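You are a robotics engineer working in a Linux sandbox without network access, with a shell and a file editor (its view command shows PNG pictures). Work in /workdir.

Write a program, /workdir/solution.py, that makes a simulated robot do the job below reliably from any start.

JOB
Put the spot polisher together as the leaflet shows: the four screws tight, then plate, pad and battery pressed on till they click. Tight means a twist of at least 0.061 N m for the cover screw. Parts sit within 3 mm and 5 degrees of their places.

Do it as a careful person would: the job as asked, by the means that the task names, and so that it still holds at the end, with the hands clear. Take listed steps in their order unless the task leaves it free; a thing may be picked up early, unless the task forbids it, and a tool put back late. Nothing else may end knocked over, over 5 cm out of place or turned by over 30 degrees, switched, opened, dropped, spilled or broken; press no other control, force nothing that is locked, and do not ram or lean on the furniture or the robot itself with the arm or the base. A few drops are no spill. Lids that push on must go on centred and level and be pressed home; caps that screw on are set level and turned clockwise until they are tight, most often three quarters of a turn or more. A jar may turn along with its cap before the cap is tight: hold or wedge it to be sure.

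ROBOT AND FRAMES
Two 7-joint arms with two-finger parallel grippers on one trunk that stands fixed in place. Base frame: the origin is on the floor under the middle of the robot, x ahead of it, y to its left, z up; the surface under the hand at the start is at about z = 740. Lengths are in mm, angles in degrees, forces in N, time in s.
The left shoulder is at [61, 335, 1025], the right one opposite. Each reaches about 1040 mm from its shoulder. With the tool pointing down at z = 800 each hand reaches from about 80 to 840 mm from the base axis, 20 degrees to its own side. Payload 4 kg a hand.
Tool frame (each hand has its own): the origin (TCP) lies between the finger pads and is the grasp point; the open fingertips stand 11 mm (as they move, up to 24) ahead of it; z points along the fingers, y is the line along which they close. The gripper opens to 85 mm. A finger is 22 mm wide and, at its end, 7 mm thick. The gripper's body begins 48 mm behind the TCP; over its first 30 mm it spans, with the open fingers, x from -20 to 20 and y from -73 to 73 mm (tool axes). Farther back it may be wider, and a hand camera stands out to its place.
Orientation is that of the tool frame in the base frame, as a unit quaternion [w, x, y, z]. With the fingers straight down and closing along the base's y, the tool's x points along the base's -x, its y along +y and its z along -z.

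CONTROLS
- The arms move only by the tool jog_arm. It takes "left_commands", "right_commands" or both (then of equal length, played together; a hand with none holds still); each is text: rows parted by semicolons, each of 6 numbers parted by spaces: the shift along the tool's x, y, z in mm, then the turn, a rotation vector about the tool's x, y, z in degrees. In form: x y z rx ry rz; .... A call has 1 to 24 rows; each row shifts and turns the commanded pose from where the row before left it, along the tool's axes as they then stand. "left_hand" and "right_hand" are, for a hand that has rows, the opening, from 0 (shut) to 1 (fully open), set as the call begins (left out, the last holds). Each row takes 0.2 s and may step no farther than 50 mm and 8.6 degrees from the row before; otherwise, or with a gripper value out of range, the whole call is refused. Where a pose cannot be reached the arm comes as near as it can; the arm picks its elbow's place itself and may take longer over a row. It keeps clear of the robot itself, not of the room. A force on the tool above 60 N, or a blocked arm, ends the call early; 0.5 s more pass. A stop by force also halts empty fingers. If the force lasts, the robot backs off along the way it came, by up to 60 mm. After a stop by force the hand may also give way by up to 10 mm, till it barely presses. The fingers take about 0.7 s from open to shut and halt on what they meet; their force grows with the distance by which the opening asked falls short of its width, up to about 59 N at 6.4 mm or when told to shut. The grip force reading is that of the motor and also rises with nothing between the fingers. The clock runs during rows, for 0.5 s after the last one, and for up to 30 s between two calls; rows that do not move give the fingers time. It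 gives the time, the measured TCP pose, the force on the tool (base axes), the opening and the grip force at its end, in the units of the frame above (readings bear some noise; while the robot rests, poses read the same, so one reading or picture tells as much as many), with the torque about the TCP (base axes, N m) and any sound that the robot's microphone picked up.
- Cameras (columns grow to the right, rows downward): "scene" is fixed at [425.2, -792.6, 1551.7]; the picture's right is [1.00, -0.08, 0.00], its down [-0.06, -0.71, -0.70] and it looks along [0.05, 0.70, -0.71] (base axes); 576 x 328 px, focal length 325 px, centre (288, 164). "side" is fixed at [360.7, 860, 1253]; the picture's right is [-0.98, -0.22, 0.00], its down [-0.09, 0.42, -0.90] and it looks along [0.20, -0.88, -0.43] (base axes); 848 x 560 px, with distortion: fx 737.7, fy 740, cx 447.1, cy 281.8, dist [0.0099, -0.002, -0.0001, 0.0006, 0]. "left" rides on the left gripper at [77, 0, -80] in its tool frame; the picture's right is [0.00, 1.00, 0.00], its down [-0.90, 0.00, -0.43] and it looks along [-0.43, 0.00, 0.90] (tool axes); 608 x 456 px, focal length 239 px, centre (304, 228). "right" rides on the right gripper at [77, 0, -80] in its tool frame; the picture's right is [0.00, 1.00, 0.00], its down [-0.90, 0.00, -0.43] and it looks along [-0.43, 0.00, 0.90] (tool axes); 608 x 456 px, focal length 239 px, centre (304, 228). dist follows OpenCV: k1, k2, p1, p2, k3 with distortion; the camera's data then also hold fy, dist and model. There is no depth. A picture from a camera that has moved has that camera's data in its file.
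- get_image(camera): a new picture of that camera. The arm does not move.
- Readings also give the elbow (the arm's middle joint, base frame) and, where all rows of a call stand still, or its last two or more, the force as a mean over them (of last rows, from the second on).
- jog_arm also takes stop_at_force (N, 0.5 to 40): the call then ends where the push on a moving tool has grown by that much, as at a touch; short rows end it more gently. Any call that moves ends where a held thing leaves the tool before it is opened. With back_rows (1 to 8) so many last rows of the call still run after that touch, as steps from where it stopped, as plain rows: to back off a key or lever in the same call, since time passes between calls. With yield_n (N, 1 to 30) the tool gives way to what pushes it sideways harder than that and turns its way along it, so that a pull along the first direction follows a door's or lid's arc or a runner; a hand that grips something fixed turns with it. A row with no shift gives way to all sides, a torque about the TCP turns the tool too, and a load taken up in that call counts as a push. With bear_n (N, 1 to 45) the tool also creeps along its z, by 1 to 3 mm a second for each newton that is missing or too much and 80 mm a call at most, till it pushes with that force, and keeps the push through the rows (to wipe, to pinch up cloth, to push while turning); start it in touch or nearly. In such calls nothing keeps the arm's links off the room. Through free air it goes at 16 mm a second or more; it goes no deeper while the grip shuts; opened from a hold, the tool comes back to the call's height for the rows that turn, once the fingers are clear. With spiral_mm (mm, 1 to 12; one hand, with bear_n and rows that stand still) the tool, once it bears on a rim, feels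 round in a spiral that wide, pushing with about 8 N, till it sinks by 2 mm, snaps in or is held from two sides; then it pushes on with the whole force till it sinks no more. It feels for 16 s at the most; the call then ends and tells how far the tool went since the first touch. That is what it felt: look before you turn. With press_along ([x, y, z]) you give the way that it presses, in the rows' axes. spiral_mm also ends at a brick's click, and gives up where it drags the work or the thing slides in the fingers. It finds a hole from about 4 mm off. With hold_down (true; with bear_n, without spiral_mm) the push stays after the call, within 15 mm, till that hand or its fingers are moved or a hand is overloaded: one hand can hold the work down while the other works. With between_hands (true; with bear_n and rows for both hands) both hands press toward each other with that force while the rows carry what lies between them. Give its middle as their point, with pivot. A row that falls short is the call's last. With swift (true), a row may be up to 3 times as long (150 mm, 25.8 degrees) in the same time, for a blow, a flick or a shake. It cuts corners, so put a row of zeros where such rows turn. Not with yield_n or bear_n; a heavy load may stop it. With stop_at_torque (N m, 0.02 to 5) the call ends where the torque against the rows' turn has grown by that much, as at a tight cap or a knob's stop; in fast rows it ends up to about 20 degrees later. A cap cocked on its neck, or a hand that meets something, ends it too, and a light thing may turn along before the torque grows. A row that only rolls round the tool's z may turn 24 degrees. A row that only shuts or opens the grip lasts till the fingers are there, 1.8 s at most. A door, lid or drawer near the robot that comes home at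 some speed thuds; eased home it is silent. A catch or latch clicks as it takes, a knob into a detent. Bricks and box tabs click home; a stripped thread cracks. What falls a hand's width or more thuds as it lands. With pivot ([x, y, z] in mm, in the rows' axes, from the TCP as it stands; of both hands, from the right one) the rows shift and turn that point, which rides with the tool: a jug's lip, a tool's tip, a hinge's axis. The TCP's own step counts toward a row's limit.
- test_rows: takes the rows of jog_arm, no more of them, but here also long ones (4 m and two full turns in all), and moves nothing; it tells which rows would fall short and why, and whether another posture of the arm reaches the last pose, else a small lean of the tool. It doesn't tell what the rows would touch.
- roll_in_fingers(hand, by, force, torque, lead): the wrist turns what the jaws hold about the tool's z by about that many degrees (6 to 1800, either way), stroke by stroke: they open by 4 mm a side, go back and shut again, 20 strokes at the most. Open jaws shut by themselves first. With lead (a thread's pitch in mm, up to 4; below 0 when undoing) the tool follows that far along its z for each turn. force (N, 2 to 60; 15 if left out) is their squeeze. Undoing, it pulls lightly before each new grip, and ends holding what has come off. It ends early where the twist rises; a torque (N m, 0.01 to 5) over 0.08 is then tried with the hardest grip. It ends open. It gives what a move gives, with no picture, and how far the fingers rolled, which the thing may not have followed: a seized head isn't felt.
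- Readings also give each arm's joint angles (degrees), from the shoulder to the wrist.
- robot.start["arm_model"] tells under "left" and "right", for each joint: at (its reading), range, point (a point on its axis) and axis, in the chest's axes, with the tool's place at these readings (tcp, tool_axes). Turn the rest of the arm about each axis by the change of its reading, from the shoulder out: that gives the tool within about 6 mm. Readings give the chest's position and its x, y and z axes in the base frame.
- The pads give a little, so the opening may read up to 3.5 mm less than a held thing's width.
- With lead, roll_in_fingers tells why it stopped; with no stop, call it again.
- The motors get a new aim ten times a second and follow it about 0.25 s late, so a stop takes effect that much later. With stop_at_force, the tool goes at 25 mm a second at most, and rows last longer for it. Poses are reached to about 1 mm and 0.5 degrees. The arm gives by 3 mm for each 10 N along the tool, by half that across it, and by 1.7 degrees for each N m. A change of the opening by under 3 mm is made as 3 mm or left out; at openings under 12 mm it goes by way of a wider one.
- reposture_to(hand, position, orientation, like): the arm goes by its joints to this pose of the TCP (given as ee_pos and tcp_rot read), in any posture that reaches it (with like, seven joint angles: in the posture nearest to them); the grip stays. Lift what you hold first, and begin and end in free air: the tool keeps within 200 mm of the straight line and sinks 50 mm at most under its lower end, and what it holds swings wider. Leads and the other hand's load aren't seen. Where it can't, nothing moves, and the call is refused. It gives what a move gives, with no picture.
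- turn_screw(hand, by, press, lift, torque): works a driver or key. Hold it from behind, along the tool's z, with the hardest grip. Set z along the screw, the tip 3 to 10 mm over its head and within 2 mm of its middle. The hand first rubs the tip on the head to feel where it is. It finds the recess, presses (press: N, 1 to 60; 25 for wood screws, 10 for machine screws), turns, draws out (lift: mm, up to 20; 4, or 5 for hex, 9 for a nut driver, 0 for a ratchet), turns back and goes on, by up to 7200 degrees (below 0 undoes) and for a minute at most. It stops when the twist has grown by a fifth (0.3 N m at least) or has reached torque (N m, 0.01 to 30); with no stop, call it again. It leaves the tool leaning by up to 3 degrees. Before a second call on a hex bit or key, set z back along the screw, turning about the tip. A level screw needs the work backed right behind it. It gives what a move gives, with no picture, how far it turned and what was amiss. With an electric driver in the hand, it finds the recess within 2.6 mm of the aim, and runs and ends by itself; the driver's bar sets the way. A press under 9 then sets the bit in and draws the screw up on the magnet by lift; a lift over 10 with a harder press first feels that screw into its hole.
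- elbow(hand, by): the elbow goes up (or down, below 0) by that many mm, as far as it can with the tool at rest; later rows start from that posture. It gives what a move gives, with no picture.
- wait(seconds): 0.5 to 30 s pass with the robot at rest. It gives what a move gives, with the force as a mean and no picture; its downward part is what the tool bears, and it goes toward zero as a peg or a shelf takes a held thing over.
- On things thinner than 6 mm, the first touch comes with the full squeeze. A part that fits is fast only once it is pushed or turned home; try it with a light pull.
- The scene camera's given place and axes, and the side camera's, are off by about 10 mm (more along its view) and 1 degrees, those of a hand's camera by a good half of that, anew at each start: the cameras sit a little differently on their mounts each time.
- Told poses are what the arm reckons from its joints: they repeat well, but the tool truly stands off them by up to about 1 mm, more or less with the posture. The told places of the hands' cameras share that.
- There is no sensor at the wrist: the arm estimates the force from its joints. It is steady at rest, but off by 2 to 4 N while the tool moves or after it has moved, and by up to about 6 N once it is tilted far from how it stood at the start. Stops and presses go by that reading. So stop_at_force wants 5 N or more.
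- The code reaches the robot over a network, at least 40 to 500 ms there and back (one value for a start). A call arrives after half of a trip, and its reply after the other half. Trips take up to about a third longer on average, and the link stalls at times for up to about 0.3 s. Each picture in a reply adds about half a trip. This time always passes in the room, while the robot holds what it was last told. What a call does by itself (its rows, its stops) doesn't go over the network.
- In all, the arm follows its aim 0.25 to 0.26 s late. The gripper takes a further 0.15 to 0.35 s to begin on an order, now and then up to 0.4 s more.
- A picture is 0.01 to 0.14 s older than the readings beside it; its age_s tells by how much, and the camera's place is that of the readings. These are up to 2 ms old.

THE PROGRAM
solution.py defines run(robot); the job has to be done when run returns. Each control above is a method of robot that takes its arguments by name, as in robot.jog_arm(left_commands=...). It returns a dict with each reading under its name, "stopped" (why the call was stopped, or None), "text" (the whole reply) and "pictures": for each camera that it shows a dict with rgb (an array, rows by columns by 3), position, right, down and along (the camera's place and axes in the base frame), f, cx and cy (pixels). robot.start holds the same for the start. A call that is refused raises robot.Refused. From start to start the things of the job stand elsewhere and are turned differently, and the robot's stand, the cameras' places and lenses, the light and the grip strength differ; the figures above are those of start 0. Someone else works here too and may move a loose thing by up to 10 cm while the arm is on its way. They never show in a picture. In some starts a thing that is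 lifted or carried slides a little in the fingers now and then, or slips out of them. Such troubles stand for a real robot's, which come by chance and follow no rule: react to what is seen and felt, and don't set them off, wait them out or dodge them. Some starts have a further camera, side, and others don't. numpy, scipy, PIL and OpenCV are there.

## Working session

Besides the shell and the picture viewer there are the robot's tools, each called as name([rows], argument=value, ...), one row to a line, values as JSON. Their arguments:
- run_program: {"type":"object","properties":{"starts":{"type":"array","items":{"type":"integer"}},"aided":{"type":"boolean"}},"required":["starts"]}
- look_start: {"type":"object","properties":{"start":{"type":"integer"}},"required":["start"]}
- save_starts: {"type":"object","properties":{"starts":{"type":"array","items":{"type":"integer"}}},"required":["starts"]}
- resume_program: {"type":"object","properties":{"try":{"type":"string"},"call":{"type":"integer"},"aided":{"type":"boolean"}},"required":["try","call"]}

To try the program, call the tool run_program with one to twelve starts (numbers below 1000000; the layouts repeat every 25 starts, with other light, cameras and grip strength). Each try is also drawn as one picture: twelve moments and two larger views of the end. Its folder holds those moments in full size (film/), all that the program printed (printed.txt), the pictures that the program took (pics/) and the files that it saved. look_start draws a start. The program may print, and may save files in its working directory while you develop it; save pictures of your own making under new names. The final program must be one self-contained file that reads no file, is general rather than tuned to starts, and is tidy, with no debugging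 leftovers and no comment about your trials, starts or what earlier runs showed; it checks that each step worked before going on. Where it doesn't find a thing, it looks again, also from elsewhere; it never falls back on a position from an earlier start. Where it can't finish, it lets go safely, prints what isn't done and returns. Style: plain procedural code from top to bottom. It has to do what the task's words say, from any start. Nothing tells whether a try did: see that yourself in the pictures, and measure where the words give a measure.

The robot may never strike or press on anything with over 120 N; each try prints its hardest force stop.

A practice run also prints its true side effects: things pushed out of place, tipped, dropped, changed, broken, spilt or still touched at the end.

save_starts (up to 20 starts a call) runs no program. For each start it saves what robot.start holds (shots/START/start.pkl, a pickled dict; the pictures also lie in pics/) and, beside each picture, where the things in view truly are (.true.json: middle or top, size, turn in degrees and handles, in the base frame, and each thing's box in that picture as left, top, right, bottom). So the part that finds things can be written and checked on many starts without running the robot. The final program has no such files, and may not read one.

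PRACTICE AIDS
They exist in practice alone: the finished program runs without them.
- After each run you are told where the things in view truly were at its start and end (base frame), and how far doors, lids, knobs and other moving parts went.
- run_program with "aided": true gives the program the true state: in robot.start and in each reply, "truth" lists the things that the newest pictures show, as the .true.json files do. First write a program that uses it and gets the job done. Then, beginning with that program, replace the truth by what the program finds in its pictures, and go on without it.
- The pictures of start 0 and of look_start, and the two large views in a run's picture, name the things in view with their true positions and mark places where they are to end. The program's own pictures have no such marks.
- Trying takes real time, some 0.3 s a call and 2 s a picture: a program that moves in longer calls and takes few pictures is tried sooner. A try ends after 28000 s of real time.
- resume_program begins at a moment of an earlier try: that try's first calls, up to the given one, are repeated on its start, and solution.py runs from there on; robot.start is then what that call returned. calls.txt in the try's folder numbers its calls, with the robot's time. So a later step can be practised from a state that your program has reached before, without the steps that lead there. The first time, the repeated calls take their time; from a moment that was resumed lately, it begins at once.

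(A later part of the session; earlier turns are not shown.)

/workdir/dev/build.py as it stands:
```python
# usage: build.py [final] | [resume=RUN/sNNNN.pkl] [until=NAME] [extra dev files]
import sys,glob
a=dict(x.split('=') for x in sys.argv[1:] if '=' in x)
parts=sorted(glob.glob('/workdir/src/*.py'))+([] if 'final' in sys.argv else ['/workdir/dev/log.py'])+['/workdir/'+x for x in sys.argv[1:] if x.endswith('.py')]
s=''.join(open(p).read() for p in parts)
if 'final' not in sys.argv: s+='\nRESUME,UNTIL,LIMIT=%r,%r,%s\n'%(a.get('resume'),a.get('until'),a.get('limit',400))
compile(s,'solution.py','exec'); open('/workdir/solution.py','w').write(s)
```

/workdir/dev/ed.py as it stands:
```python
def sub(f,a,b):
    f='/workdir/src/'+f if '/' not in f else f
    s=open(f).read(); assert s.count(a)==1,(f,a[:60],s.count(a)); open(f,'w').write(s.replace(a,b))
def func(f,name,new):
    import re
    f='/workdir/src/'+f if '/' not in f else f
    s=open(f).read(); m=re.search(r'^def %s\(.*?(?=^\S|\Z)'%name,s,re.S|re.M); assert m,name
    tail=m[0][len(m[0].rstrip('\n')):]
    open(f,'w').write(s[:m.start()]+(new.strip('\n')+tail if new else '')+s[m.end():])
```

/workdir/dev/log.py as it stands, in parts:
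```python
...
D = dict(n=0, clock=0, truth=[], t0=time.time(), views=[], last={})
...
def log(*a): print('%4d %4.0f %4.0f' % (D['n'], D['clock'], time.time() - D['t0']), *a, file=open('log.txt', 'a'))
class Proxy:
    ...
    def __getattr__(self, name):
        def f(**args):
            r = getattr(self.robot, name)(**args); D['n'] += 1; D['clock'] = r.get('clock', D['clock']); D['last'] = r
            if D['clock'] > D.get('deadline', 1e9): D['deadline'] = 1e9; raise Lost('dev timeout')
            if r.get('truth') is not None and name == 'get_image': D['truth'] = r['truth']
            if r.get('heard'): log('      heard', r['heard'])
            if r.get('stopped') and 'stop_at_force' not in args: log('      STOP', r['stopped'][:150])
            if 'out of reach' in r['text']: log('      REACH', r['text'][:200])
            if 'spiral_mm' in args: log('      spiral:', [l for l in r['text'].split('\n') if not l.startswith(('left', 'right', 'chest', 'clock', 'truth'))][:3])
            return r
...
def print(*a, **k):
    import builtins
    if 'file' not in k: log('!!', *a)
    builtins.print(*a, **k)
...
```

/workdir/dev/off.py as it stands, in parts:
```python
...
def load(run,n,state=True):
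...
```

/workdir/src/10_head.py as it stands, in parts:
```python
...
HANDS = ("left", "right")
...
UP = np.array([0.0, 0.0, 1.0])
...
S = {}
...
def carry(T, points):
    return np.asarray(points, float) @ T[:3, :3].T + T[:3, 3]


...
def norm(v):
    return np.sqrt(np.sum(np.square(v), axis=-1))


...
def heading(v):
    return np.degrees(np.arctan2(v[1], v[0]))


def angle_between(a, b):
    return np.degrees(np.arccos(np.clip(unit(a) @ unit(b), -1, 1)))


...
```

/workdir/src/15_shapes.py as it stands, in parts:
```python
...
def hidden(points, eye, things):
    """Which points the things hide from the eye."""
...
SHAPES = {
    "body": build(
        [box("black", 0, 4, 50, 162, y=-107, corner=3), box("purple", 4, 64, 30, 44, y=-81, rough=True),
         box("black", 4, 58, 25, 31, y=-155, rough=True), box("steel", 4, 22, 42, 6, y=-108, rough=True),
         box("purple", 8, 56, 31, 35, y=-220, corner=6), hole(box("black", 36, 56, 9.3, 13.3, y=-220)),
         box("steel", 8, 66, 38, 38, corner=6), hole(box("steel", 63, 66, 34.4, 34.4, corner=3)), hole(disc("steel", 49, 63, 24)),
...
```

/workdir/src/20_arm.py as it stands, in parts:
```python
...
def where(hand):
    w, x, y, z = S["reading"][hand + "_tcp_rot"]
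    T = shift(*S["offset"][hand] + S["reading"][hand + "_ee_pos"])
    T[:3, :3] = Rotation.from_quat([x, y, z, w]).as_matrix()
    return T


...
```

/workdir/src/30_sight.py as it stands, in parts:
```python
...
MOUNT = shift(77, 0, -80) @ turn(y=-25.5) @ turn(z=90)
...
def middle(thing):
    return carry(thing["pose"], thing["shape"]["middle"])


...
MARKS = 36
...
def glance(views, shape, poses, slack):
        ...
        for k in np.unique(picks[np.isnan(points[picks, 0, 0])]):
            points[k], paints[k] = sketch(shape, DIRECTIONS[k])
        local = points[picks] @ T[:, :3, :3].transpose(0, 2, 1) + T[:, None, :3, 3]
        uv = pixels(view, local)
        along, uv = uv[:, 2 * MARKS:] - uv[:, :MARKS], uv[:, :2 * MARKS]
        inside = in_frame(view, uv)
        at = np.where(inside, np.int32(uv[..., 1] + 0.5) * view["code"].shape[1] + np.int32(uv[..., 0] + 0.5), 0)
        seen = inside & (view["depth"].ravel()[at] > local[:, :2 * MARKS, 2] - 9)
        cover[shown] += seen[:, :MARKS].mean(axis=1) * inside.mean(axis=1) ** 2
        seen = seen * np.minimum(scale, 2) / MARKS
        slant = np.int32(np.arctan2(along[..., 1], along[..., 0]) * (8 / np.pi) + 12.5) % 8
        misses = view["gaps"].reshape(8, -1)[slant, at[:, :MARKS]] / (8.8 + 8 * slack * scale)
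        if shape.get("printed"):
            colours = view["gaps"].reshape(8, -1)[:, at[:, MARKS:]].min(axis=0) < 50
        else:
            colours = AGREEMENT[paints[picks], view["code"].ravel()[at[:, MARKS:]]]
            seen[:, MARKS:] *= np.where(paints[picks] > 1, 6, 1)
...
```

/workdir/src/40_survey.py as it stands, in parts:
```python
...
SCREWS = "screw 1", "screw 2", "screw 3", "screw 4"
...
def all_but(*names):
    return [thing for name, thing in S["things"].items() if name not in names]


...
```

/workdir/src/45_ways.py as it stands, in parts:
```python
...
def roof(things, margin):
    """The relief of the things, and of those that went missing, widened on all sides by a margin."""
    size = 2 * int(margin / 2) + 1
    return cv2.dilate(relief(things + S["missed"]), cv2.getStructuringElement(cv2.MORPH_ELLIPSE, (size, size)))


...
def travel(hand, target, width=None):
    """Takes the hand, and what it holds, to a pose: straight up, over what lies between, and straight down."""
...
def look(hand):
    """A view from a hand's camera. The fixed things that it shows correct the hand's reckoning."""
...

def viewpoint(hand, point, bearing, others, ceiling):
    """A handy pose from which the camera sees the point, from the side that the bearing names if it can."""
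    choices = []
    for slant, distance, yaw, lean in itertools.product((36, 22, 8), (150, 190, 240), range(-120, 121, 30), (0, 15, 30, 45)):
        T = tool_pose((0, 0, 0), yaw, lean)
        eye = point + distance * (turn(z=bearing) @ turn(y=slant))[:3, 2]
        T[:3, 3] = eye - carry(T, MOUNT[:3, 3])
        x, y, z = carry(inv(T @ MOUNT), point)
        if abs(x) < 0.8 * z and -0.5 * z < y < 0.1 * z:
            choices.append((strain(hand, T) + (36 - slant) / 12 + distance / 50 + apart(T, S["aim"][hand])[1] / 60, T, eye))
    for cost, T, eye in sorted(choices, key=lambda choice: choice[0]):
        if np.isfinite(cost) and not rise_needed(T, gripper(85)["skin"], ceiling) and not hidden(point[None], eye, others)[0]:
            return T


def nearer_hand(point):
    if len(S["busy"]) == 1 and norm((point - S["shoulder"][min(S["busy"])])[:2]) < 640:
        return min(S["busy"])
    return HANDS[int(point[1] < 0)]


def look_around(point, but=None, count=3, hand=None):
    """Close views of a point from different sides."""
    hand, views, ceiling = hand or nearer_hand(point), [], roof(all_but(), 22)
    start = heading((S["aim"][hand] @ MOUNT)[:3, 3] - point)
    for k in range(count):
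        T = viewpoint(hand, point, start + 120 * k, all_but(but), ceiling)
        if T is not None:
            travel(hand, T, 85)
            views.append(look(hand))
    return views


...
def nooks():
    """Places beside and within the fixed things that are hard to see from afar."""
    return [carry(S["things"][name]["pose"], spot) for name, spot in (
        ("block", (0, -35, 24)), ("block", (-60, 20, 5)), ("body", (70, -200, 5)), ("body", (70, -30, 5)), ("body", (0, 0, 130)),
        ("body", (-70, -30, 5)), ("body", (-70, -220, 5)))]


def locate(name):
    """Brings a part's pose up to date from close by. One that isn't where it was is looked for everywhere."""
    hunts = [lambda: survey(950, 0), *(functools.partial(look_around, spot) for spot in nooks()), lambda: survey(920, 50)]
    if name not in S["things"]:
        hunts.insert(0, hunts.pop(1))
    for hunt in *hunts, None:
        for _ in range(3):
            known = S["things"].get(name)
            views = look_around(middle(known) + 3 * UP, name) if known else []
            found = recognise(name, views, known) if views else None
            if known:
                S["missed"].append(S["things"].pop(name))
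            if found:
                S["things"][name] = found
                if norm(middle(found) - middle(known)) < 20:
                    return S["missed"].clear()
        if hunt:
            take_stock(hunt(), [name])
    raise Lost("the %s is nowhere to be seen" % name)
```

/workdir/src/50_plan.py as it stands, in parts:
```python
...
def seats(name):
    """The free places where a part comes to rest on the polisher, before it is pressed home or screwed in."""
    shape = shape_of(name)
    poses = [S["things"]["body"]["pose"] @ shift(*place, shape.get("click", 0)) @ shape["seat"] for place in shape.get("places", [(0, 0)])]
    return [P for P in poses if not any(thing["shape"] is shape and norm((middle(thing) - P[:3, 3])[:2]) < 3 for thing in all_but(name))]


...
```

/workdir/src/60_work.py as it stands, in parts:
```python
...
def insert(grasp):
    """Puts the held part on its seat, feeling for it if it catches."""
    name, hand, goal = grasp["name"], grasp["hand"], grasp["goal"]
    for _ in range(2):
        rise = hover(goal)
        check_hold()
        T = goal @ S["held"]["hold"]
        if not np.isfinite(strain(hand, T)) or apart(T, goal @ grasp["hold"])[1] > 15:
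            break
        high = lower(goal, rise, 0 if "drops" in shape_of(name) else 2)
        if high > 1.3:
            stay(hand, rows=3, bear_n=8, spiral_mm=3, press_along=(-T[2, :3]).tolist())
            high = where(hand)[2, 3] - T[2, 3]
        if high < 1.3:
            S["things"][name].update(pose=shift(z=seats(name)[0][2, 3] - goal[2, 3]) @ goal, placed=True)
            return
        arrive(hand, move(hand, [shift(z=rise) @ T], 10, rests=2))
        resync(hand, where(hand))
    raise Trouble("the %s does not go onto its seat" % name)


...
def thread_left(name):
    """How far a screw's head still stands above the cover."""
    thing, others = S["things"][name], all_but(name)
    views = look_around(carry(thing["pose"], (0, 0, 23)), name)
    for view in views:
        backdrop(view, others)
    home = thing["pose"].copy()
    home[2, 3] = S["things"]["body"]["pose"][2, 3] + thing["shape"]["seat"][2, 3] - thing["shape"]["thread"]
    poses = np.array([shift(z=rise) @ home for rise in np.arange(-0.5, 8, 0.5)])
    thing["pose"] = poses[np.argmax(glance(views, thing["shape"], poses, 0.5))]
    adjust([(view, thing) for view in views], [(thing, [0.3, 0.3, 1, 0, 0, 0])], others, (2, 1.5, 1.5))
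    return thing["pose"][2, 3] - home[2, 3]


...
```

```bash
cd /workdir && python3 - <<'E'
import sys; sys.path.insert(0,'dev')
from ed import *
sub('30_sight.py','cover[shown] += seen[:, :MARKS].mean(axis=1) * inside.mean(axis=1) ** 2','cover[shown] += seen[:, :MARKS].mean(axis=1) * inside.mean(axis=1) ** 2 + shape.get("printed", 0)')
E
python3 dev/tsurvey.py 2>&1 | cut -c1-260
```

```text
start0 [-0.2  0.   0.4] 0.91 [-1. -0.  1.] 0.89 [-0. -0.  1.] 0.94 leaf 0.94 [-20.  -1.   3.] 0 t 13 21
     pad 0.78 shr 0.74 bat 0.71 pla 0.78 cou 0.74 cov 0.74 blu 0.74 red 0.72 spi 0.68 spa 0.78 scr 0.72 scr 0.69 scr 0.66 scr 0.59
start1 [ 0.2 -0.5 -0.1] 0.90 [-0. -1. -0.] 0.88 [-0. -1. -0.] 0.94 leaf 0.95 [-20.  -0.   2.] -0 t 12 24
     pad 0.79 shr 0.77 bat 0.64 pla 0.82 cou 0.78 cov 0.75 blu 0.80 red 0.76 spi 0.70 spa 0.81 scr 0.75 scr 0.75 scr 0.75 scr 0.71
start4 [ 0.7 -1.3  0.4] 0.90 [-1. -2.  1.] 0.86 [-0. -2.  1.] 0.92 leaf 0.94 [-20.  -1.   3.] -0 t 11 17
     pad 0.80 shr 0.75 bat 0.71 pla 0.73 cou 0.68 cov 0.79 blu 0.78 red 0.67 spi 0.57 spa 0.82 scr 0.72 scr 0.67 scr 0.67 scr 0.57 ERR [-27.  96.   1.] 1
start5 [ 0.1 -0.4  0.7] 0.84 [-0. -0.  1.] 0.82 [-0. -0.  1.] 0.94 leaf 0.94 [-20.   0.   3.] 0 t 11 24
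     pad 0.78 shr 0.75 bat 0.68 pla 0.73 cou 0.77 cov 0.75 blu 0.73 red 0.74 spi 0.62 spa 0.80 scr 0.73 scr 0.70 scr 0.66 screw 4 MISSING
start6 [-0.7 -0.6 -0.1] 0.81 [-2. -1.  0.] 0.95 [-2. -1.  0.] 0.94 leaf 0.93 [-22.  -2.   2.] 0 t 10 16
     pad 0.76 shr 0.74 bat 0.74 pla 0.78 cou 0.76 cov 0.64 blu 0.75 red 0.62 spi 0.71 spa 0.78 scr 0.73 scr 0.72 scr 0.68 scr 0.67
start7 [-0.2 -0.5  0. ] 0.83 [-1. -1.  0.] 0.91 [-1. -1.  0.] 0.93 leaf 0.96 [-20.  -1.   2.] 0 t 11 25
     pad 0.77 shr 0.77 bat 0.68 pla 0.75 cou 0.70 cov 0.69 blu 0.73 red 0.70 spi 0.60 spa 0.78 scr 0.69 scr 0.66 scr 0.63 scr 0.63
start9 [ 1.  -0.3 -0. ] 0.80 [ 1. -1.  0.] 0.93 [ 1. -1.  0.] 0.93 leaf 0.94 [-19.   0.   3.] 0 t 10 19
     pad 0.79 shr 0.78 bat 0.66 pla 0.77 cou 0.69 cov 0.73 blu 0.75 red 0.68 spi 0.66 spa 0.77 scr 0.69 scr 0.64 scr 0.64 scr 0.51 ERR [ 1. -2.  4.] 25
start14 [ 1.   0.1 -0.3] 0.86 [ 0. -0.  0.] 0.92 [ 0. -0.  1.] 0.94 leaf 0.95 [-18.  -4.   2.] 0 t 11 23
     pad 0.78 shr 0.75 bat 0.59 pla 0.74 cou 0.78 cov 0.74 blu 0.71 red 0.72 spi 0.62 spa 0.82 scr 0.61 scr 0.62 scr 0.60 scr 0.58
start17 [ 0.1  0.1 -0.2] 0.89 [-0.  0. -0.] 0.94 [ 0. -0. -1.] 0.95 leaf 0.93 [-20.   0.   2.] -0 t 11 16
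     pad 0.80 shr 0.75 bat 0.75 pla 0.83 cou 0.75 cov 0.74 blu 0.80 red 0.77 spi 0.74 spa 0.82 scr 0.75 scr 0.73 scr 0.73 scr 0.72
start18 [ 0.9 -0.3 -0.5] 0.78 [ 2. -1. -0.] 0.93 [ 2. -1. -0.] 0.89 leaf 0.93 [-19.   3.   3.] 0 t 11 19
     pad 0.77 shr 0.74 bat 0.60 pla 0.76 cou 0.69 cov 0.62 blu 0.69 red 0.69 spi 0.65 spa 0.78 scr 0.72 scr 0.70 scr 0.69 scr 0.67
start20 [ 0.5 -0.3 -0.4] 0.80 [-0. -0. -0.] 0.91 [-0. -1. -0.] 0.92 leaf 0.92 [-18.  -0.   0.] -1 t 11 15
     pad 0.77 shr 0.71 bat 0.74 pla 0.75 cou 0.71 cov 0.70 blu 0.66 red 0.68 spi 0.75 spa 0.70 scr 0.78 scr 0.73 scr 0.72 scr 0.71
start22 [ 0.9 -0.3  0.2] 0.89 [ 0. -1.  1.] 0.92 [ 1. -1.  1.] 0.94 leaf 0.95 [-19.   1.   3.] -0 t 11 20
     pad 0.78 shr 0.75 bat 0.68 pla 0.77 cou 0.74 cov 0.69 blu 0.75 red 0.74 spi 0.67 spa 0.76 scr 0.68 scr 0.67 scr 0.65 screw 4 MISSING
```

```bash
cd /workdir && python3 dev/build.py limit=330
```

```text
(no output)
```

run_program(starts=[0,6,15,20], aided=true)

```text
start 0: the program ran to its end; ended at 480 s after 217 calls; force stops 0; side effects: none; picture: runs/017_start0/film.png
truly, at the start (base frame, mm): small red bearing middle [677.0, 361.0, 746.0], turned 56.0 degrees; spindle gear middle [771.0, -422.0, 780.0], turned 119.0 degrees; gear cover middle [452.0, 208.0, 751.0], turned -75.0 degrees; large blue bearing middle [682.0, -32.0, 747.0], turned -23.0 degrees; spindle spacer middle [615.0, 224.0, 744.0], turned -126.0 degrees; brass counterweight middle [399.0, -50.0, 746.0], turned 177.0 degrees; head shroud middle [711.0, 80.0, 761.0], turned -39.0 degrees; cover screw middle [670.0, -163.0, 743.0], turned 38.0 degrees; cover screw middle [664.0, -353.0, 743.0], turned 148.0 degrees; cover screw middle [429.0, -454.0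, 743.0], turned -5.0 degrees; cover screw middle [492.0, -171.0, 743.0], turned -153.0 degrees; backing plate middle [770.0, -176.0, 755.0], turned 65.0 degrees; spot pad middle [768.0, -44.0, 751.0], turned 78.0 degrees; slim battery pack middle [495.0, -310.0, 769.0], turned 105.0 degrees; tee hex key middle [605.0, -395.0, 797.0], turned -90.0 degrees
truly, at the end (base frame, mm): small red bearing middle [580.0, 40.0, 788.0], turned 72.0 degrees; spindle gear middle [580.0, 40.0, 825.0], turned -17.0 degrees; gear cover middle [580.0, 40.0, 814.0], turned 0.0 degrees; large blue bearing middle [682.0, -32.0, 747.0], turned -23.0 degrees; spindle spacer middle [615.0, 224.0, 744.0], turned -126.0 degrees; brass counterweight middle [399.0, -50.0, 746.0], turned 177.0 degrees; head shroud middle [711.0, 80.0, 761.0], turned -39.0 degrees; cover screw middle [670.0, -163.0, 743.0], turned 38.0 degrees; cover screw middle [664.0, -353.0, 743.0], turned 148.0 degrees; cover screw middle [429.0, -454.0, 743.0], turned -5.0 degrees; cover screw middle [492.0, -171.0, 743.0], turned -153.0 degrees; backing plate middle [770.0, -176.0, 755.0], turned 65.0 degrees; spot pad middle [768.0, -44.0, 751.0], turned 78.0 degrees; slim battery pack middle [495.0, -310.0, 769.0], turned 105.0 degrees; tee hex key middle [605.0, -395.0, 797.0], turned -90.0 degrees
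the left arm was stopped: stopped in row 1 (left hand): the arm was blocked (hand on something outside); the commanded pose is now the measured one; trying again
Stopped: the cover is nowhere to be seen. Not done: mount cover, mount screw 1, mount screw 2, mount screw 3, mount screw 4, tighten screw 1, tighten screw 2, tighten screw 3, tighten screw 4, mount blue bearing, mount spacer, mount counterweight, mount shroud, mount plate, press plate, mount pad, press pad, mount battery, press battery.

start 6: the program ran to its end; ended at 481 s after 216 calls; force stops 0; side effects: none; picture: runs/017_start6/film.png
truly, at the start (base frame, mm): small red bearing middle [470.0, 331.0, 746.0], turned -142.0 degrees; spindle gear middle [799.0, -333.0, 780.0], turned -105.0 degrees; gear cover middle [807.0, 315.0, 751.0], turned 34.0 degrees; large blue bearing middle [523.0, 102.0, 747.0], turned -84.0 degrees; spindle spacer middle [819.0, 8.0, 744.0], turned -173.0 degrees; brass counterweight middle [504.0, 179.0, 746.0], turned -48.0 degrees; head shroud middle [372.0, 178.0, 761.0], turned 112.0 degrees; cover screw middle [531.0, -307.0, 743.0], turned -107.0 degrees; cover screw middle [499.0, -304.0, 743.0], turned 103.0 degrees; cover screw middle [477.0, -391.0, 743.0], turned 164.0 degrees; cover screw middle [778.0, 24.0, 743.0], turned 8.0 degrees; backing plate middle [466.0, -2.0, 755.0], turned 86.0 degrees; spot pad middle [718.0, 207.0, 751.0], turned -138.0 degrees; slim battery pack middle [822.0, -75.0, 769.0], turned -4.0 degrees; tee hex key middle [655.0, -295.0, 797.0], turned -90.0 degrees
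truly, at the end (base frame, mm): small red bearing middle [630.0, 140.0, 788.0], turned -15.0 degrees; spindle gear middle [630.0, 140.0, 825.0], turned -11.0 degrees; gear cover middle [630.0, 140.0, 814.0], turned 90.0 degrees; large blue bearing middle [523.0, 102.0, 747.0], turned -84.0 degrees; spindle spacer middle [819.0, 8.0, 744.0], turned -173.0 degrees; brass counterweight middle [566.0, 245.0, 746.0], turned -18.0 degrees; head shroud middle [372.0, 178.0, 761.0], turned 112.0 degrees; cover screw middle [531.0, -307.0, 743.0], turned -107.0 degrees; cover screw middle [499.0, -304.0, 743.0], turned 103.0 degrees; cover screw middle [477.0, -391.0, 743.0], turned 164.0 degrees; cover screw middle [778.0, 24.0, 743.0], turned 8.0 degrees; backing plate middle [466.0, -2.0, 755.0], turned 86.0 degrees; spot pad middle [718.0, 207.0, 751.0], turned -138.0 degrees; slim battery pack middle [822.0, -75.0, 769.0], turned -4.0 degrees; tee hex key middle [655.0, -295.0, 797.0], turned -90.0 degrees
Stopped: the cover is nowhere to be seen. Not done: mount cover, mount screw 1, mount screw 2, mount screw 3, mount screw 4, tighten screw 1, tighten screw 2, tighten screw 3, tighten screw 4, mount blue bearing, mount spacer, mount counterweight, mount shroud, mount plate, press plate, mount pad, press pad, mount battery, press battery.

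start 15: the program ran to its end; ended at 481 s after 217 calls; force stops 0; side effects: none; picture: runs/017_start15/film.png
truly, at the start (base frame, mm): small red bearing middle [465.0, 121.0, 746.0], turned -177.0 degrees; spindle gear middle [492.0, -100.0, 780.0], turned -178.0 degrees; gear cover middle [578.0, 374.0, 751.0], turned -110.0 degrees; large blue bearing middle [868.0, 387.0, 747.0], turned 65.0 degrees; spindle spacer middle [760.0, 141.0, 744.0], turned 111.0 degrees; brass counterweight middle [736.0, 3.0, 746.0], turned -78.0 degrees; head shroud middle [793.0, 346.0, 761.0], turned -78.0 degrees; cover screw middle [704.0, 82.0, 743.0], turned 146.0 degrees; cover screw middle [845.0, -169.0, 743.0], turned -67.0 degrees; cover screw middle [769.0, -364.0, 743.0], turned -26.0 degrees; cover screw middle [523.0, -185.0, 743.0], turned -87.0 degrees; backing plate middle [719.0, 253.0, 755.0], turned -148.0 degrees; spot pad middle [487.0, 35.0, 751.0], turned 100.0 degrees; slim battery pack middle [483.0, -257.0, 769.0], turned 128.0 degrees; tee hex key middle [655.0, -295.0, 797.0], turned -90.0 degrees
truly, at the end (base frame, mm): small red bearing middle [630.0, 140.0, 788.0], turned -93.0 degrees; spindle gear middle [630.0, 140.0, 825.0], turned -178.0 degrees; gear cover middle [630.0, 140.0, 814.0], turned -90.0 degrees; large blue bearing middle [868.0, 387.0, 747.0], turned 65.0 degrees; spindle spacer middle [760.0, 141.0, 744.0], turned 111.0 degrees; brass counterweight middle [736.0, 3.0, 746.0], turned -78.0 degrees; head shroud middle [793.0, 346.0, 761.0], turned -78.0 degrees; cover screw middle [704.0, 82.0, 743.0], turned 146.0 degrees; cover screw middle [845.0, -169.0, 743.0], turned -67.0 degrees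; cover screw middle [769.0, -364.0, 743.0], turned -26.0 degrees; cover screw middle [523.0, -185.0, 743.0], turned -87.0 degrees; backing plate middle [719.0, 253.0, 755.0], turned -148.0 degrees; spot pad middle [487.0, 35.0, 751.0], turned 100.0 degrees; slim battery pack middle [483.0, -257.0, 769.0], turned 128.0 degrees; tee hex key middle [655.0, -295.0, 797.0], turned -90.0 degrees
Stopped: the cover is nowhere to be seen. Not done: mount cover, mount screw 1, mount screw 2, mount screw 3, mount screw 4, tighten screw 1, tighten screw 2, tighten screw 3, tighten screw 4, mount blue bearing, mount spacer, mount counterweight, mount shroud, mount plate, press plate, mount pad, press pad, mount battery, press battery.

start 20: the program ran to its end; ended at 462 s after 222 calls; force stops 0; side effects: none; picture: runs/017_start20/film.png
truly, at the start (base frame, mm): small red bearing middle [615.0, 278.0, 746.0], turned -152.0 degrees; spindle gear middle [445.0, 2.0, 780.0], turned -113.0 degrees; gear cover middle [382.0, 410.0, 751.0], turned 159.0 degrees; large blue bearing middle [575.0, 448.0, 747.0], turned 109.0 degrees; spindle spacer middle [652.0, 410.0, 744.0], turned -28.0 degrees; brass counterweight middle [697.0, 152.0, 746.0], turned -4.0 degrees; head shroud middle [843.0, 449.0, 761.0], turned -125.0 degrees; cover screw middle [685.0, 7.0, 743.0], turned -50.0 degrees; cover screw middle [515.0, -138.0, 743.0], turned -82.0 degrees; cover screw middle [732.0, 58.0, 743.0], turned -69.0 degrees; cover screw middle [495.0, -385.0, 743.0], turned -172.0 degrees; backing plate middle [798.0, 40.0, 755.0], turned 19.0 degrees; spot pad middle [467.0, 191.0, 751.0], turned -81.0 degrees; slim battery pack middle [786.0, -88.0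, 769.0], turned 174.0 degrees; tee hex key middle [605.0, -245.0, 797.0], turned -90.0 degrees
truly, at the end (base frame, mm): small red bearing middle [580.0, 190.0, 788.0], turned -178.0 degrees; spindle gear middle [580.0, 190.0, 825.0], turned -81.0 degrees; gear cover middle [580.0, 190.0, 814.0], turned 180.0 degrees; large blue bearing middle [575.0, 448.0, 747.0], turned 109.0 degrees; spindle spacer middle [652.0, 410.0, 744.0], turned -28.0 degrees; brass counterweight middle [697.0, 152.0, 746.0], turned -4.0 degrees; head shroud middle [843.0, 449.0, 761.0], turned -125.0 degrees; cover screw middle [685.0, 7.0, 743.0], turned -50.0 degrees; cover screw middle [515.0, -138.0, 743.0], turned -82.0 degrees; cover screw middle [732.0, 58.0, 743.0], turned -69.0 degrees; cover screw middle [495.0, -385.0, 743.0], turned -172.0 degrees; backing plate middle [798.0, 40.0, 755.0], turned 19.0 degrees; spot pad middle [467.0, 191.0, 751.0], turned -81.0 degrees; slim battery pack middle [786.0, -88.0, 769.0], turned 174.0 degrees; tee hex key middle [605.0, -245.0, 797.0], turned -90.0 degrees
Stopped: the cover is nowhere to be seen. Not done: mount cover, mount screw 1, mount screw 2, mount screw 3, mount screw 4, tighten screw 1, tighten screw 2, tighten screw 3, tighten screw 4, mount blue bearing, mount spacer, mount counterweight, mount shroud, mount plate, press plate, mount pad, press pad, mount battery, press battery.
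```

```bash
cd /workdir; cut -c1-200 runs/017_start0/log.txt | head -32; grep -B3 -A1 STOP runs/017_start0/log.txt | cut -c1-200 | tail -8; for s in 6 15 20; do grep -A3 "lower" runs/017_start$s/log.txt | tail -4 | cut -c1-150; done
```

```text
   0    0    0 == look_over table
  28   53  151 stock table 740.5 H [579.9  39.9 740.5] missing [] 0.78 0.74 0.68 0.79 0.76 0.75 0.74 0.67 0.76 0.78 0.73 0.69 0.69 0.59 47s
  28   53  151 == mount red bearing
  38  103  202   seen red bearing 3 views merit 0.66 [677.7 360.8 746.2] tilt 0.0 hd -26 yaw 7.0 | err [ 0.7 -0.2  0.2] true tilt 0 yaw 56.0 5s
  38  103  211   plan left w19 pitch0 lean0 x0.0 d0.4 o39/25 c5.0 [579.9  39.9 786. ] 9s
  44  122  230   took merit 0.59 w 18.8 g 58.6 short [0. 0. 0.] offset [0. 0. 0.]
  46  126  236   hold slid [-0.2 -0.  -0.1] [-0.  -0.1  0. ] w 18.8 g 58.2 offset [-0.4  0.   0.6] [578.9  40.2 813.8] tilt 0.1 hd -14 yaw 30.0 | err [-0.1  0.2  0.8] true tilt 0 yaw 79.0
  47  128  239   lower from 21 high 2.9 [ 0.6 -0.3] F [-1.5, 0.7, 7.0] 
  48  137  258       STOP stopped in row 3 (left hand): it sank and bears again, or is held from two sides; the commanded pose is now the measured one
  48  137  258       spiral: ['the left tool went since the first touch: [-0.2, 1.2, -4.4]', 'stopped in row 3 (left hand): it sank and bears again, or is held from two sides; the commanded pose is no
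  51  141  265       STOP stopped in row 1 (left hand): the arm was blocked (hand on something outside); the commanded pose is now the measured one
  51  141  265 !! the left arm was stopped: stopped in row 1 (left hand): the arm was blocked (hand on something outside); the commanded pose is now the measured one; trying again
  60  154  286   seen red bearing 3 views merit 0.65 [580.4  39.8 788.7] tilt 1.2 hd 170 yaw 30.0 | err [0.4 0.8 0.7] true tilt 0 yaw 71.0 2s
  60  154  286   SEATED red bearing
  60  154  286 == mount spindle
  69  174  315   seen spindle 3 views merit 0.66 [ 770.8 -422.1  779.8] tilt 0.0 hd -80 yaw -164.1 | err [-0.2 -0.1 -0.2] true tilt 0 yaw 119.0 2s
  69  174  316   plan right w10 pitch-10 lean10 x1.0 d8.6 o30/22 c2.0 [579.9  39.9 785.5] 1s
  75  190  333   took merit 0.62 w 10.1 g 58.4 short [-0. -0. -0.] offset [ 0.  -1.3  0.1]
  77  195  345   hold slid [-0.1 -0.   0. ] [ 0.  -0.3 -0.4] w 10.1 g 59.0 offset [ 0.3 -0.   0.4] [582.   42.1 844.2] tilt 0.3 hd -51 yaw 60.3 | err [1.  0.1 0.2] true tilt 0 yaw -16.0
  78  198  348   lower from 18 high -0.0 [0.4 0.4] F [0.5, -0.1, 2.6] 
  87  217  372   seen spindle 3 views merit 0.68 [579.2  40.7 824.5] tilt 0.4 hd -5 yaw 59.9 | err [ 0.2 -0.3 -0.5] true tilt 0 yaw -17.0 1s
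  87  217  372   SEATED spindle
  87  217  372 == mount cover
  95  234  398   seen cover 3 views merit 0.76 [452.6 207.3 750.7] tilt 0.0 hd 63 yaw -74.8 | err [ 0.6 -0.7 -0.3] true tilt 0 yaw -75.0 2s
  95  234  398   plan left w31 pitch0 lean0 x0.0 d0.1 o51/43 c1.9 [579.9  39.9 803.5] 1s
 101  248  413   took merit 0.85 w 31.6 g 59.0 short [0. 0. 0.] offset [-0.7  0.5 -0.2]
 103  252  422   hold slid [0.6 0.  0.1] [-0.   0.1  0.5] w 31.6 g 58.7 offset [-0.3  0.2  0.2] [581.1  40.1 883.9] tilt 0.1 hd 134 yaw -0.5 | err [ 0.1  0.1 -0.1] true tilt 0 yaw -1.0
 104  256  432   lower from 70 high 0.2 [ 0.3 -0.1] F [0.7, 0.0, 3.4] 
 132  305  497 stock table 740.5 H [579.9  39.9 740.5] missing [] 0.46 7s
 138  322  518 stock table 740.5 H [579.9  39.9 740.5] missing ['cover']  2s
 147  341  543 stock table 740.5 H [579.9  39.9 740.5] missing ['cover']  2s
 156  356  567 stock table 740.5 H [579.9  39.9 740.5] missing ['cover']  2s
  44  122  230   took merit 0.59 w 18.8 g 58.6 short [0. 0. 0.] offset [0. 0. 0.]
  46  126  236   hold slid [-0.2 -0.  -0.1] [-0.  -0.1  0. ] w 18.8 g 58.2 offset [-0.4  0.   0.6] [578.9  40.2 813.8] tilt 0.1 hd -14 yaw 30.0 | err [-0.1  0.2  0.8] true tilt 0 yaw 79.0
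  47  128  239   lower from 21 high 2.9 [ 0.6 -0.3] F [-1.5, 0.7, 7.0] 
  48  137  258       STOP stopped in row 3 (left hand): it sank and bears again, or is held from two sides; the commanded pose is now the measured one
  48  137  258       spiral: ['the left tool went since the first touch: [-0.2, 1.2, -4.4]', 'stopped in row 3 (left hand): it sank and bears again, or is held from two sides; the commanded pose is no
  51  141  265       STOP stopped in row 1 (left hand): the arm was blocked (hand on something outside); the commanded pose is now the measured one
  51  141  265 !! the left arm was stopped: stopped in row 1 (left hand): the arm was blocked (hand on something outside); the commanded pose is now the measured one; trying again
 102  248  420   lower from 70 high 2.5 [-0.5 -0. ] F [-0.7, 1.6, 6.4] 
 103  260  452       STOP stopped in row 3 (left hand): it sank and bears again, or is held from two sides; the commanded pose is now the measured one
 103  260  452       spiral: ['the left tool went since the first touch: [0.7, 0.0, -1.9]', 'stopped in row 3 (left hand): it sank and bears again, or
 131  308  515 stock table 740.0 H [629.  139.4 740. ] missing ['cover']  6s
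 101  242  410   lower from 70 high 2.8 [-0.3  0. ] F [-0.1, 1.4, 0.4] stopped in row 10 (left hand): the force on the to
 102  252  441       STOP stopped in row 3 (left hand): it sank and bears again, or is held from two sides; the commanded pose is now the measured one
 102  252  441       spiral: ['the left tool went since the first touch: [-0.3, -0.3, -1.6]', 'stopped in row 3 (left hand): it sank and bears again, 
 130  299  504 stock table 739.4 H [629.9 140.3 739.4] missing ['cover']  6s
 106  237  434   lower from 70 high 3.7 [0.3 0.1] F [-0.7, 0.4, 0.1] stopped in row 9 (left hand): the force on the too
 107  249  472       STOP stopped in row 3 (left hand): it sank and bears again, or is held from two sides; the commanded pose is now the measured one
 107  249  472       spiral: ['the left tool went since the first touch: [-1.1, -0.4, -2.9]', 'stopped in row 3 (left hand): it sank and bears again, 
 135  292  531 stock table 740.0 H [580.4 189.9 740. ] missing ['cover']  6s
```

```bash
cd /workdir && grep -E "^(4[6-9]|5[0-3])\b" runs/017_start0/calls.txt | cut -c1-900; ls runs/017_start0 | grep -v pkl
```

```text
46 125.8 s get_image
47 128.1 s jog_arm
48 136.6 s jog_arm
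49 137.8 s jog_arm
50 139.6 s jog_arm
51 141.1 s jog_arm
52 142.3 s jog_arm
53 145.6 s jog_arm
calls.txt
film
film.png
log.txt
pics
printed.txt
solution.py
```

```bash
cd /workdir && python3 - <<'E'
import sys; sys.path.insert(0,'dev')
from ed import *
f='45_ways.py'
sub(f,'''def viewpoint(hand, point, bearing, others, ceiling):
    """A handy pose from which the camera sees the point, from the side that the bearing names if it can."""
    choices = []
''','''def viewpoint(hand, points, bearing, others, ceiling):
    """A handy pose from which the camera sees most of the points, from the side that the bearing names if it can."""
    point, choices = points.mean(axis=0), []
''')
sub(f,"not hidden(point[None], eye, others)[0]:","hidden(points, eye, others).mean() < 0.45:")
func(f,'look_around','''
def crown(thing):
    """Some points on the upper half of a thing."""
    points = carry(thing["pose"], thing["shape"]["skin"])
    points = points[points[:, 2] >= np.median(points[:, 2])]
    return points[::len(points) // 30 + 1] + UP


def look_around(points, but=None):
    """Close views of some points from three sides."""
    hand, views, ceiling = nearer_hand(points[0]), [], roof(all_but(), 22)
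    start = heading((S["aim"][hand] @ MOUNT)[:3, 3] - points[0])
    for bearing in start + np.array([0, 120, 240]):
        T = viewpoint(hand, points, bearing, all_but(but), ceiling)
        if T is not None:
            travel(hand, T, 85)
            views.append(look(hand))
    return views
''')
sub(f,'carry(S["things"][name]["pose"], spot) for','carry(S["things"][name]["pose"], [spot]) for')
sub(f,'look_around(middle(known) + 3 * UP, name)','look_around(crown(known), name)')
sub(f,'''    points = points[points[:, 2] >= np.median(points[:, 2])]
''','''    points = points[points[:, 2] > points[:, 2].max() - 0.35 * np.ptp(points[:, 2])]
''')
sub(f,"Some points on the upper half of a thing.","Some points on the upper third of a thing.")
f='60_work.py'
sub(f,'look_around(carry(thing["pose"], (0, 0, 23)), name)','look_around(carry(thing["pose"], [(0, 0, 24)]), name)')
sub(f,'''            high = where(hand)[2, 3] - T[2, 3]
''','''            high = where(hand)[2, 3] - T[2, 3] - 0.5
''')
f='/workdir/dev/log.py'
sub(f,"            if r.get('heard')","""            if name == 'jog_arm':
                h = 'left' if 'left_commands' in args else 'right'; rows = np.array([x.split() for x in args[h + '_commands'].split(';')], float)
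                print(D['n'], h, len(rows), rows.sum(0), {k: v for k, v in args.items() if 'commands' not in k}, 'aim0', S['aim'][h][:3, 3], '->', S['offset'][h] + r[h + '_ee_pos'], 'F', r[h + '_force'], 'w', r[h + '_grip_width'], r[h + '_grip_force'],
                      'J', np.round(r[h + '_joint angles']), (r['stopped'] or '')[:70], file=open('jogs.txt', 'a'))
            if r.get('heard')""")
E
cat > tmp/t7.py <<'E'
exec(open('/workdir/dev/off.py').read())
load('017_start0',103); S['held']=None
B=S['things']['body']['pose']; S['things']['cover']['pose']=B@SHAPES['cover']['seat']
for name in ['cover',*SCREWS,'blue bearing','spacer','counterweight','shroud','plate','pad','battery']:
    S['things'][name]['pose']=seats(name)[0] if name!='cover' else S['things'][name]['pose']
    pts=crown(S['things'][name]); ceiling=roof(all_but(),22); t=time.time()
    R=[viewpoint(h,pts,b,all_but(name),ceiling) for h in HANDS for b in range(0,360,60)]
    print(name,[None if T is None else '%.0f/%.0f'%(angle_between((T@MOUNT)[:3,3]-pts.mean(0),UP),norm((T@MOUNT)[:3,3]-pts.mean(0))) for T in R],'%.1f'%(time.time()-t))
E
python3 tmp/t7.py
```

```text
cover ['36/150', '36/150', '36/150', '36/150', '36/150', '36/150', '36/150', '36/150', '36/150', '36/150', '36/150', '36/150'] 0.7
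screw 1 ['36/150', '36/150', '36/150', '36/150', '36/150', '22/150', '36/150', '36/150', '36/190', '36/150', '36/150', '36/190'] 0.7
screw 2 ['36/150', '36/150', '36/150', '36/150', '36/150', '36/150', '22/150', '36/150', '36/150', '36/150', '36/150', '36/150'] 0.7
screw 3 ['36/190', '36/150', '36/150', '36/150', '36/150', '36/150', '36/150', '36/150', '36/150', '36/150', '36/150', '36/150'] 0.7
screw 4 ['36/150', '36/190', '36/150', '22/150', '36/190', '36/150', '36/150', '36/190', '36/150', '36/150', '36/190', '36/150'] 0.7
blue bearing ['36/150', '36/150', '36/150', '36/150', '36/150', '36/150', '36/150', '36/150', '36/150', '36/150', '36/150', '36/150'] 0.7
spacer ['36/150', '36/150', '36/150', '36/150', '36/150', '36/150', '36/150', '36/150', '36/150', '36/150', '36/150', '36/150'] 0.7
counterweight ['36/150', '36/150', '36/150', '36/150', '36/150', '36/150', '36/150', '36/150', '36/150', '36/150', '36/150', '36/150'] 0.7
shroud ['36/150', '36/150', '36/150', '36/150', '36/150', '36/150', '36/150', '36/150', '36/150', '36/150', '36/150', '36/150'] 0.7
plate ['36/150', '36/150', '36/150', '36/150', '36/150', '36/150', '36/150', '36/150', '36/150', '36/150', '36/150', '36/150'] 0.7
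pad ['36/150', '36/150', '36/150', '36/150', '36/150', '36/150', '36/150', '36/150', '36/150', '36/150', '36/150', '36/150'] 0.7
battery ['22/150', '36/150', '36/150', '36/150', '36/150', '22/150', '36/150', '36/150', '36/150', '36/150', '36/150', '36/150'] 0.7
```

```bash
cd /workdir && python3 dev/build.py limit=300
```

```text
(no output)
```

run_program(starts=[0,3,11,20], aided=true)

```text
start 0: the program ran to its end; ended at 822 s after 293 calls; force stops 0; side effects: none; picture: runs/018_start0/film.png
truly, at the start (base frame, mm): small red bearing middle [677.0, 361.0, 746.0], turned 56.0 degrees; spindle gear middle [771.0, -422.0, 780.0], turned 119.0 degrees; gear cover middle [452.0, 208.0, 751.0], turned -75.0 degrees; large blue bearing middle [682.0, -32.0, 747.0], turned -23.0 degrees; spindle spacer middle [615.0, 224.0, 744.0], turned -126.0 degrees; brass counterweight middle [399.0, -50.0, 746.0], turned 177.0 degrees; head shroud middle [711.0, 80.0, 761.0], turned -39.0 degrees; cover screw middle [670.0, -163.0, 743.0], turned 38.0 degrees; cover screw middle [664.0, -353.0, 743.0], turned 148.0 degrees; cover screw middle [429.0, -454.0, 743.0], turned -5.0 degrees; cover screw middle [492.0, -171.0, 743.0], turned -153.0 degrees; backing plate middle [770.0, -176.0, 755.0], turned 65.0 degrees; spot pad middle [768.0, -44.0, 751.0], turned 78.0 degrees; slim battery pack middle [495.0, -310.0, 769.0], turned 105.0 degrees; tee hex key middle [605.0, -395.0, 797.0], turned -90.0 degrees
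truly, at the end (base frame, mm): small red bearing middle [580.0, 39.0, 788.0], turned 149.0 degrees; spindle gear middle [580.0, 40.0, 825.0], turned 174.0 degrees; gear cover middle [580.0, 40.0, 814.0], turned -90.0 degrees; large blue bearing middle [682.0, -32.0, 747.0], turned -23.0 degrees; spindle spacer middle [615.0, 224.0, 744.0], turned -126.0 degrees; brass counterweight middle [399.0, -50.0, 746.0], turned 177.0 degrees; head shroud middle [711.0, 80.0, 761.0], turned -39.0 degrees; cover screw middle [553.0, 67.0, 807.0], turned 176.0 degrees; cover screw middle [664.0, -353.0, 743.0], turned 148.0 degrees; cover screw middle [429.0, -454.0, 743.0], turned -5.0 degrees; cover screw middle [607.0, 13.0, 807.0], turned -69.0 degrees; backing plate middle [770.0, -176.0, 755.0], turned 65.0 degrees; spot pad middle [768.0, -44.0, 751.0], turned 78.0 degrees; slim battery pack middle [495.0, -310.0, 769.0], turned 105.0 degrees; tee hex key middle [605.0, -395.0, 797.0], turned -90.0 degrees
the red bearing is no longer where it was; trying again
the screw 3 is no longer where it was; trying again
the fingers met something on their way to the screw 3; trying again
the screw 3 is no longer where it was; trying again
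the fingers met something on their way to the screw 3; trying again
the screw 3 is no longer where it was; trying again
Stopped: dev timeout. Not done: mount screw 3, mount screw 4, tighten screw 1, tighten screw 2, tighten screw 3, tighten screw 4, mount blue bearing, mount spacer, mount counterweight, mount shroud, mount plate, press plate, mount pad, press pad, mount battery, press battery.
the right arm was stopped: out of reach

start 3: the program ran to its end; ended at 2400 s after 949 calls; force stops 0; side effects: none; picture: runs/018_start3/film.png
truly, at the start (base frame, mm): small red bearing middle [374.0, 248.0, 746.0], turned -11.0 degrees; spindle gear middle [509.0, -260.0, 780.0], turned -145.0 degrees; gear cover middle [678.0, 352.0, 751.0], turned -155.0 degrees; large blue bearing middle [645.0, 140.0, 747.0], turned -42.0 degrees; spindle spacer middle [446.0, 129.0, 744.0], turned -162.0 degrees; brass counterweight middle [755.0, 68.0, 746.0], turned 69.0 degrees; head shroud middle [474.0, 218.0, 761.0], turned -139.0 degrees; cover screw middle [776.0, -262.0, 743.0], turned 91.0 degrees; cover screw middle [606.0, -258.0, 743.0], turned 63.0 degrees; cover screw middle [662.0, -245.0, 743.0], turned -11.0 degrees; cover screw middle [421.0, -141.0, 743.0], turned -152.0 degrees; backing plate middle [768.0, -82.0, 755.0], turned 39.0 degrees; spot pad middle [475.0, -44.0, 751.0], turned 173.0 degrees; slim battery pack middle [489.0, -419.0, 769.0], turned 25.0 degrees; tee hex key middle [605.0, -395.0, 797.0], turned -90.0 degrees
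truly, at the end (base frame, mm): small red bearing middle [580.0, 40.0, 788.0], turned -32.0 degrees; spindle gear middle [580.0, 40.0, 825.0], turned 59.0 degrees; gear cover middle [580.0, 40.0, 814.0], turned 90.0 degrees; large blue bearing middle [580.0, 40.0, 825.0], turned -50.0 degrees; spindle spacer middle [580.0, 40.0, 837.0], turned -176.0 degrees; brass counterweight middle [582.0, 36.0, 847.0], turned -53.0 degrees; head shroud middle [580.0, 39.0, 830.0], turned 160.0 degrees; cover screw middle [553.0, 67.0, 802.0], turned 102.0 degrees; cover screw middle [607.0, 67.0, 802.0], turned 17.0 degrees; cover screw middle [607.0, 13.0, 802.0], turned -88.0 degrees; backing plate middle [580.0, 40.0, 869.0], turned 78.0 degrees; spot pad middle [440.0, -139.0, 751.0], turned 105.0 degrees; slim battery pack middle [489.0, -419.0, 769.0], turned 25.0 degrees; tee hex key middle [605.0, -395.0, 797.0], turned -90.0 degrees
the red bearing slipped out; trying again
the spindle slipped out; trying again
the fingers lost the head of screw 1; trying again
a move was refused: row 2 steps farther than a row can; nothing moved; trying again
the fingers lost the head of screw 3; trying again
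the fingers did not close on the pad as they should; trying again
the pad does not go onto its seat; trying again
the pad does not go onto its seat; trying again
the pad does not go onto its seat; trying again
Stopped: dev timeout. Not done: mount pad, press pad, mount battery, press battery.

start 11: the program ran to its end; ended at 2103 s after 941 calls; force stops 1, the hardest at 60 N; side effects: none; picture: runs/018_start11/film.png
truly, at the start (base frame, mm): small red bearing middle [803.0, -18.0, 746.0], turned -131.0 degrees; spindle gear middle [576.0, -415.0, 780.0], turned -105.0 degrees; gear cover middle [431.0, 317.0, 751.0], turned 52.0 degrees; large blue bearing middle [707.0, 304.0, 747.0], turned -87.0 degrees; spindle spacer middle [715.0, 105.0, 744.0], turned 167.0 degrees; brass counterweight middle [651.0, 220.0, 746.0], turned -25.0 degrees; head shroud middle [545.0, -89.0, 761.0], turned -179.0 degrees; cover screw middle [403.0, -315.0, 743.0], turned 146.0 degrees; cover screw middle [568.0, -330.0, 743.0], turned -91.0 degrees; cover screw middle [402.0, -270.0, 743.0], turned -151.0 degrees; backing plate middle [834.0, -74.0, 755.0], turned -4.0 degrees; spot pad middle [739.0, -60.0, 751.0], turned 17.0 degrees; slim battery pack middle [759.0, -449.0, 769.0], turned -138.0 degrees; tee hex key middle [655.0, -345.0, 797.0], turned -90.0 degrees
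truly, at the end (base frame, mm): small red bearing middle [631.0, 90.0, 788.0], turned -123.0 degrees; spindle gear middle [631.0, 90.0, 825.0], turned -102.0 degrees; gear cover middle [630.0, 90.0, 814.0], turned 0.0 degrees; large blue bearing middle [631.0, 90.0, 825.0], turned -5.0 degrees; spindle spacer middle [631.0, 90.0, 836.0], turned -27.0 degrees; brass counterweight middle [631.0, 85.0, 847.0], turned -88.0 degrees; head shroud middle [630.0, 90.0, 830.0], turned -3.0 degrees; cover screw middle [657.0, 63.0, 802.0], turned -105.0 degrees; cover screw middle [657.0, 117.0, 802.0], turned 38.0 degrees; cover screw middle [603.0, 117.0, 802.0], turned 157.0 degrees; backing plate middle [631.0, 90.0, 869.0], turned 34.0 degrees; spot pad middle [631.0, 90.0, 889.0], turned 59.0 degrees; slim battery pack middle [630.0, -130.0, 809.0], turned -90.0 degrees; tee hex key middle [655.0, -345.0, 797.0], turned -90.0 degrees
the fingers did not close on the screw 3 as they should; trying again
The spot polisher is assembled.

start 20: the program ran to its end; ended at 1780 s after 828 calls; force stops 0; side effects: none; picture: runs/018_start20/film.png
truly, at the start (base frame, mm): small red bearing middle [615.0, 278.0, 746.0], turned -152.0 degrees; spindle gear middle [445.0, 2.0, 780.0], turned -113.0 degrees; gear cover middle [382.0, 410.0, 751.0], turned 159.0 degrees; large blue bearing middle [575.0, 448.0, 747.0], turned 109.0 degrees; spindle spacer middle [652.0, 410.0, 744.0], turned -28.0 degrees; brass counterweight middle [697.0, 152.0, 746.0], turned -4.0 degrees; head shroud middle [843.0, 449.0, 761.0], turned -125.0 degrees; cover screw middle [685.0, 7.0, 743.0], turned -50.0 degrees; cover screw middle [515.0, -138.0, 743.0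], turned -82.0 degrees; cover screw middle [732.0, 58.0, 743.0], turned -69.0 degrees; cover screw middle [495.0, -385.0, 743.0], turned -172.0 degrees; backing plate middle [798.0, 40.0, 755.0], turned 19.0 degrees; spot pad middle [467.0, 191.0, 751.0], turned -81.0 degrees; slim battery pack middle [786.0, -88.0, 769.0], turned 174.0 degrees; tee hex key middle [605.0, -245.0, 797.0], turned -90.0 degrees
truly, at the end (base frame, mm): small red bearing middle [580.0, 190.0, 788.0], turned -12.0 degrees; spindle gear middle [581.0, 190.0, 825.0], turned 63.0 degrees; gear cover middle [581.0, 190.0, 814.0], turned 90.0 degrees; large blue bearing middle [580.0, 190.0, 825.0], turned 59.0 degrees; spindle spacer middle [580.0, 190.0, 836.0], turned -93.0 degrees; brass counterweight middle [582.0, 186.0, 847.0], turned -66.0 degrees; head shroud middle [580.0, 190.0, 830.0], turned -165.0 degrees; cover screw middle [553.0, 163.0, 802.0], turned -176.0 degrees; cover screw middle [607.0, 163.0, 802.0], turned -113.0 degrees; cover screw middle [607.0, 217.0, 802.0], turned 41.0 degrees; cover screw middle [553.0, 217.0, 802.0], turned 165.0 degrees; backing plate middle [581.0, 190.0, 869.0], turned 13.0 degrees; spot pad middle [581.0, 190.0, 889.0], turned 121.0 degrees; slim battery pack middle [580.0, -30.0, 808.0], turned -90.0 degrees; tee hex key middle [605.0, -245.0, 797.0], turned -90.0 degrees
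The spot polisher is assembled.
```

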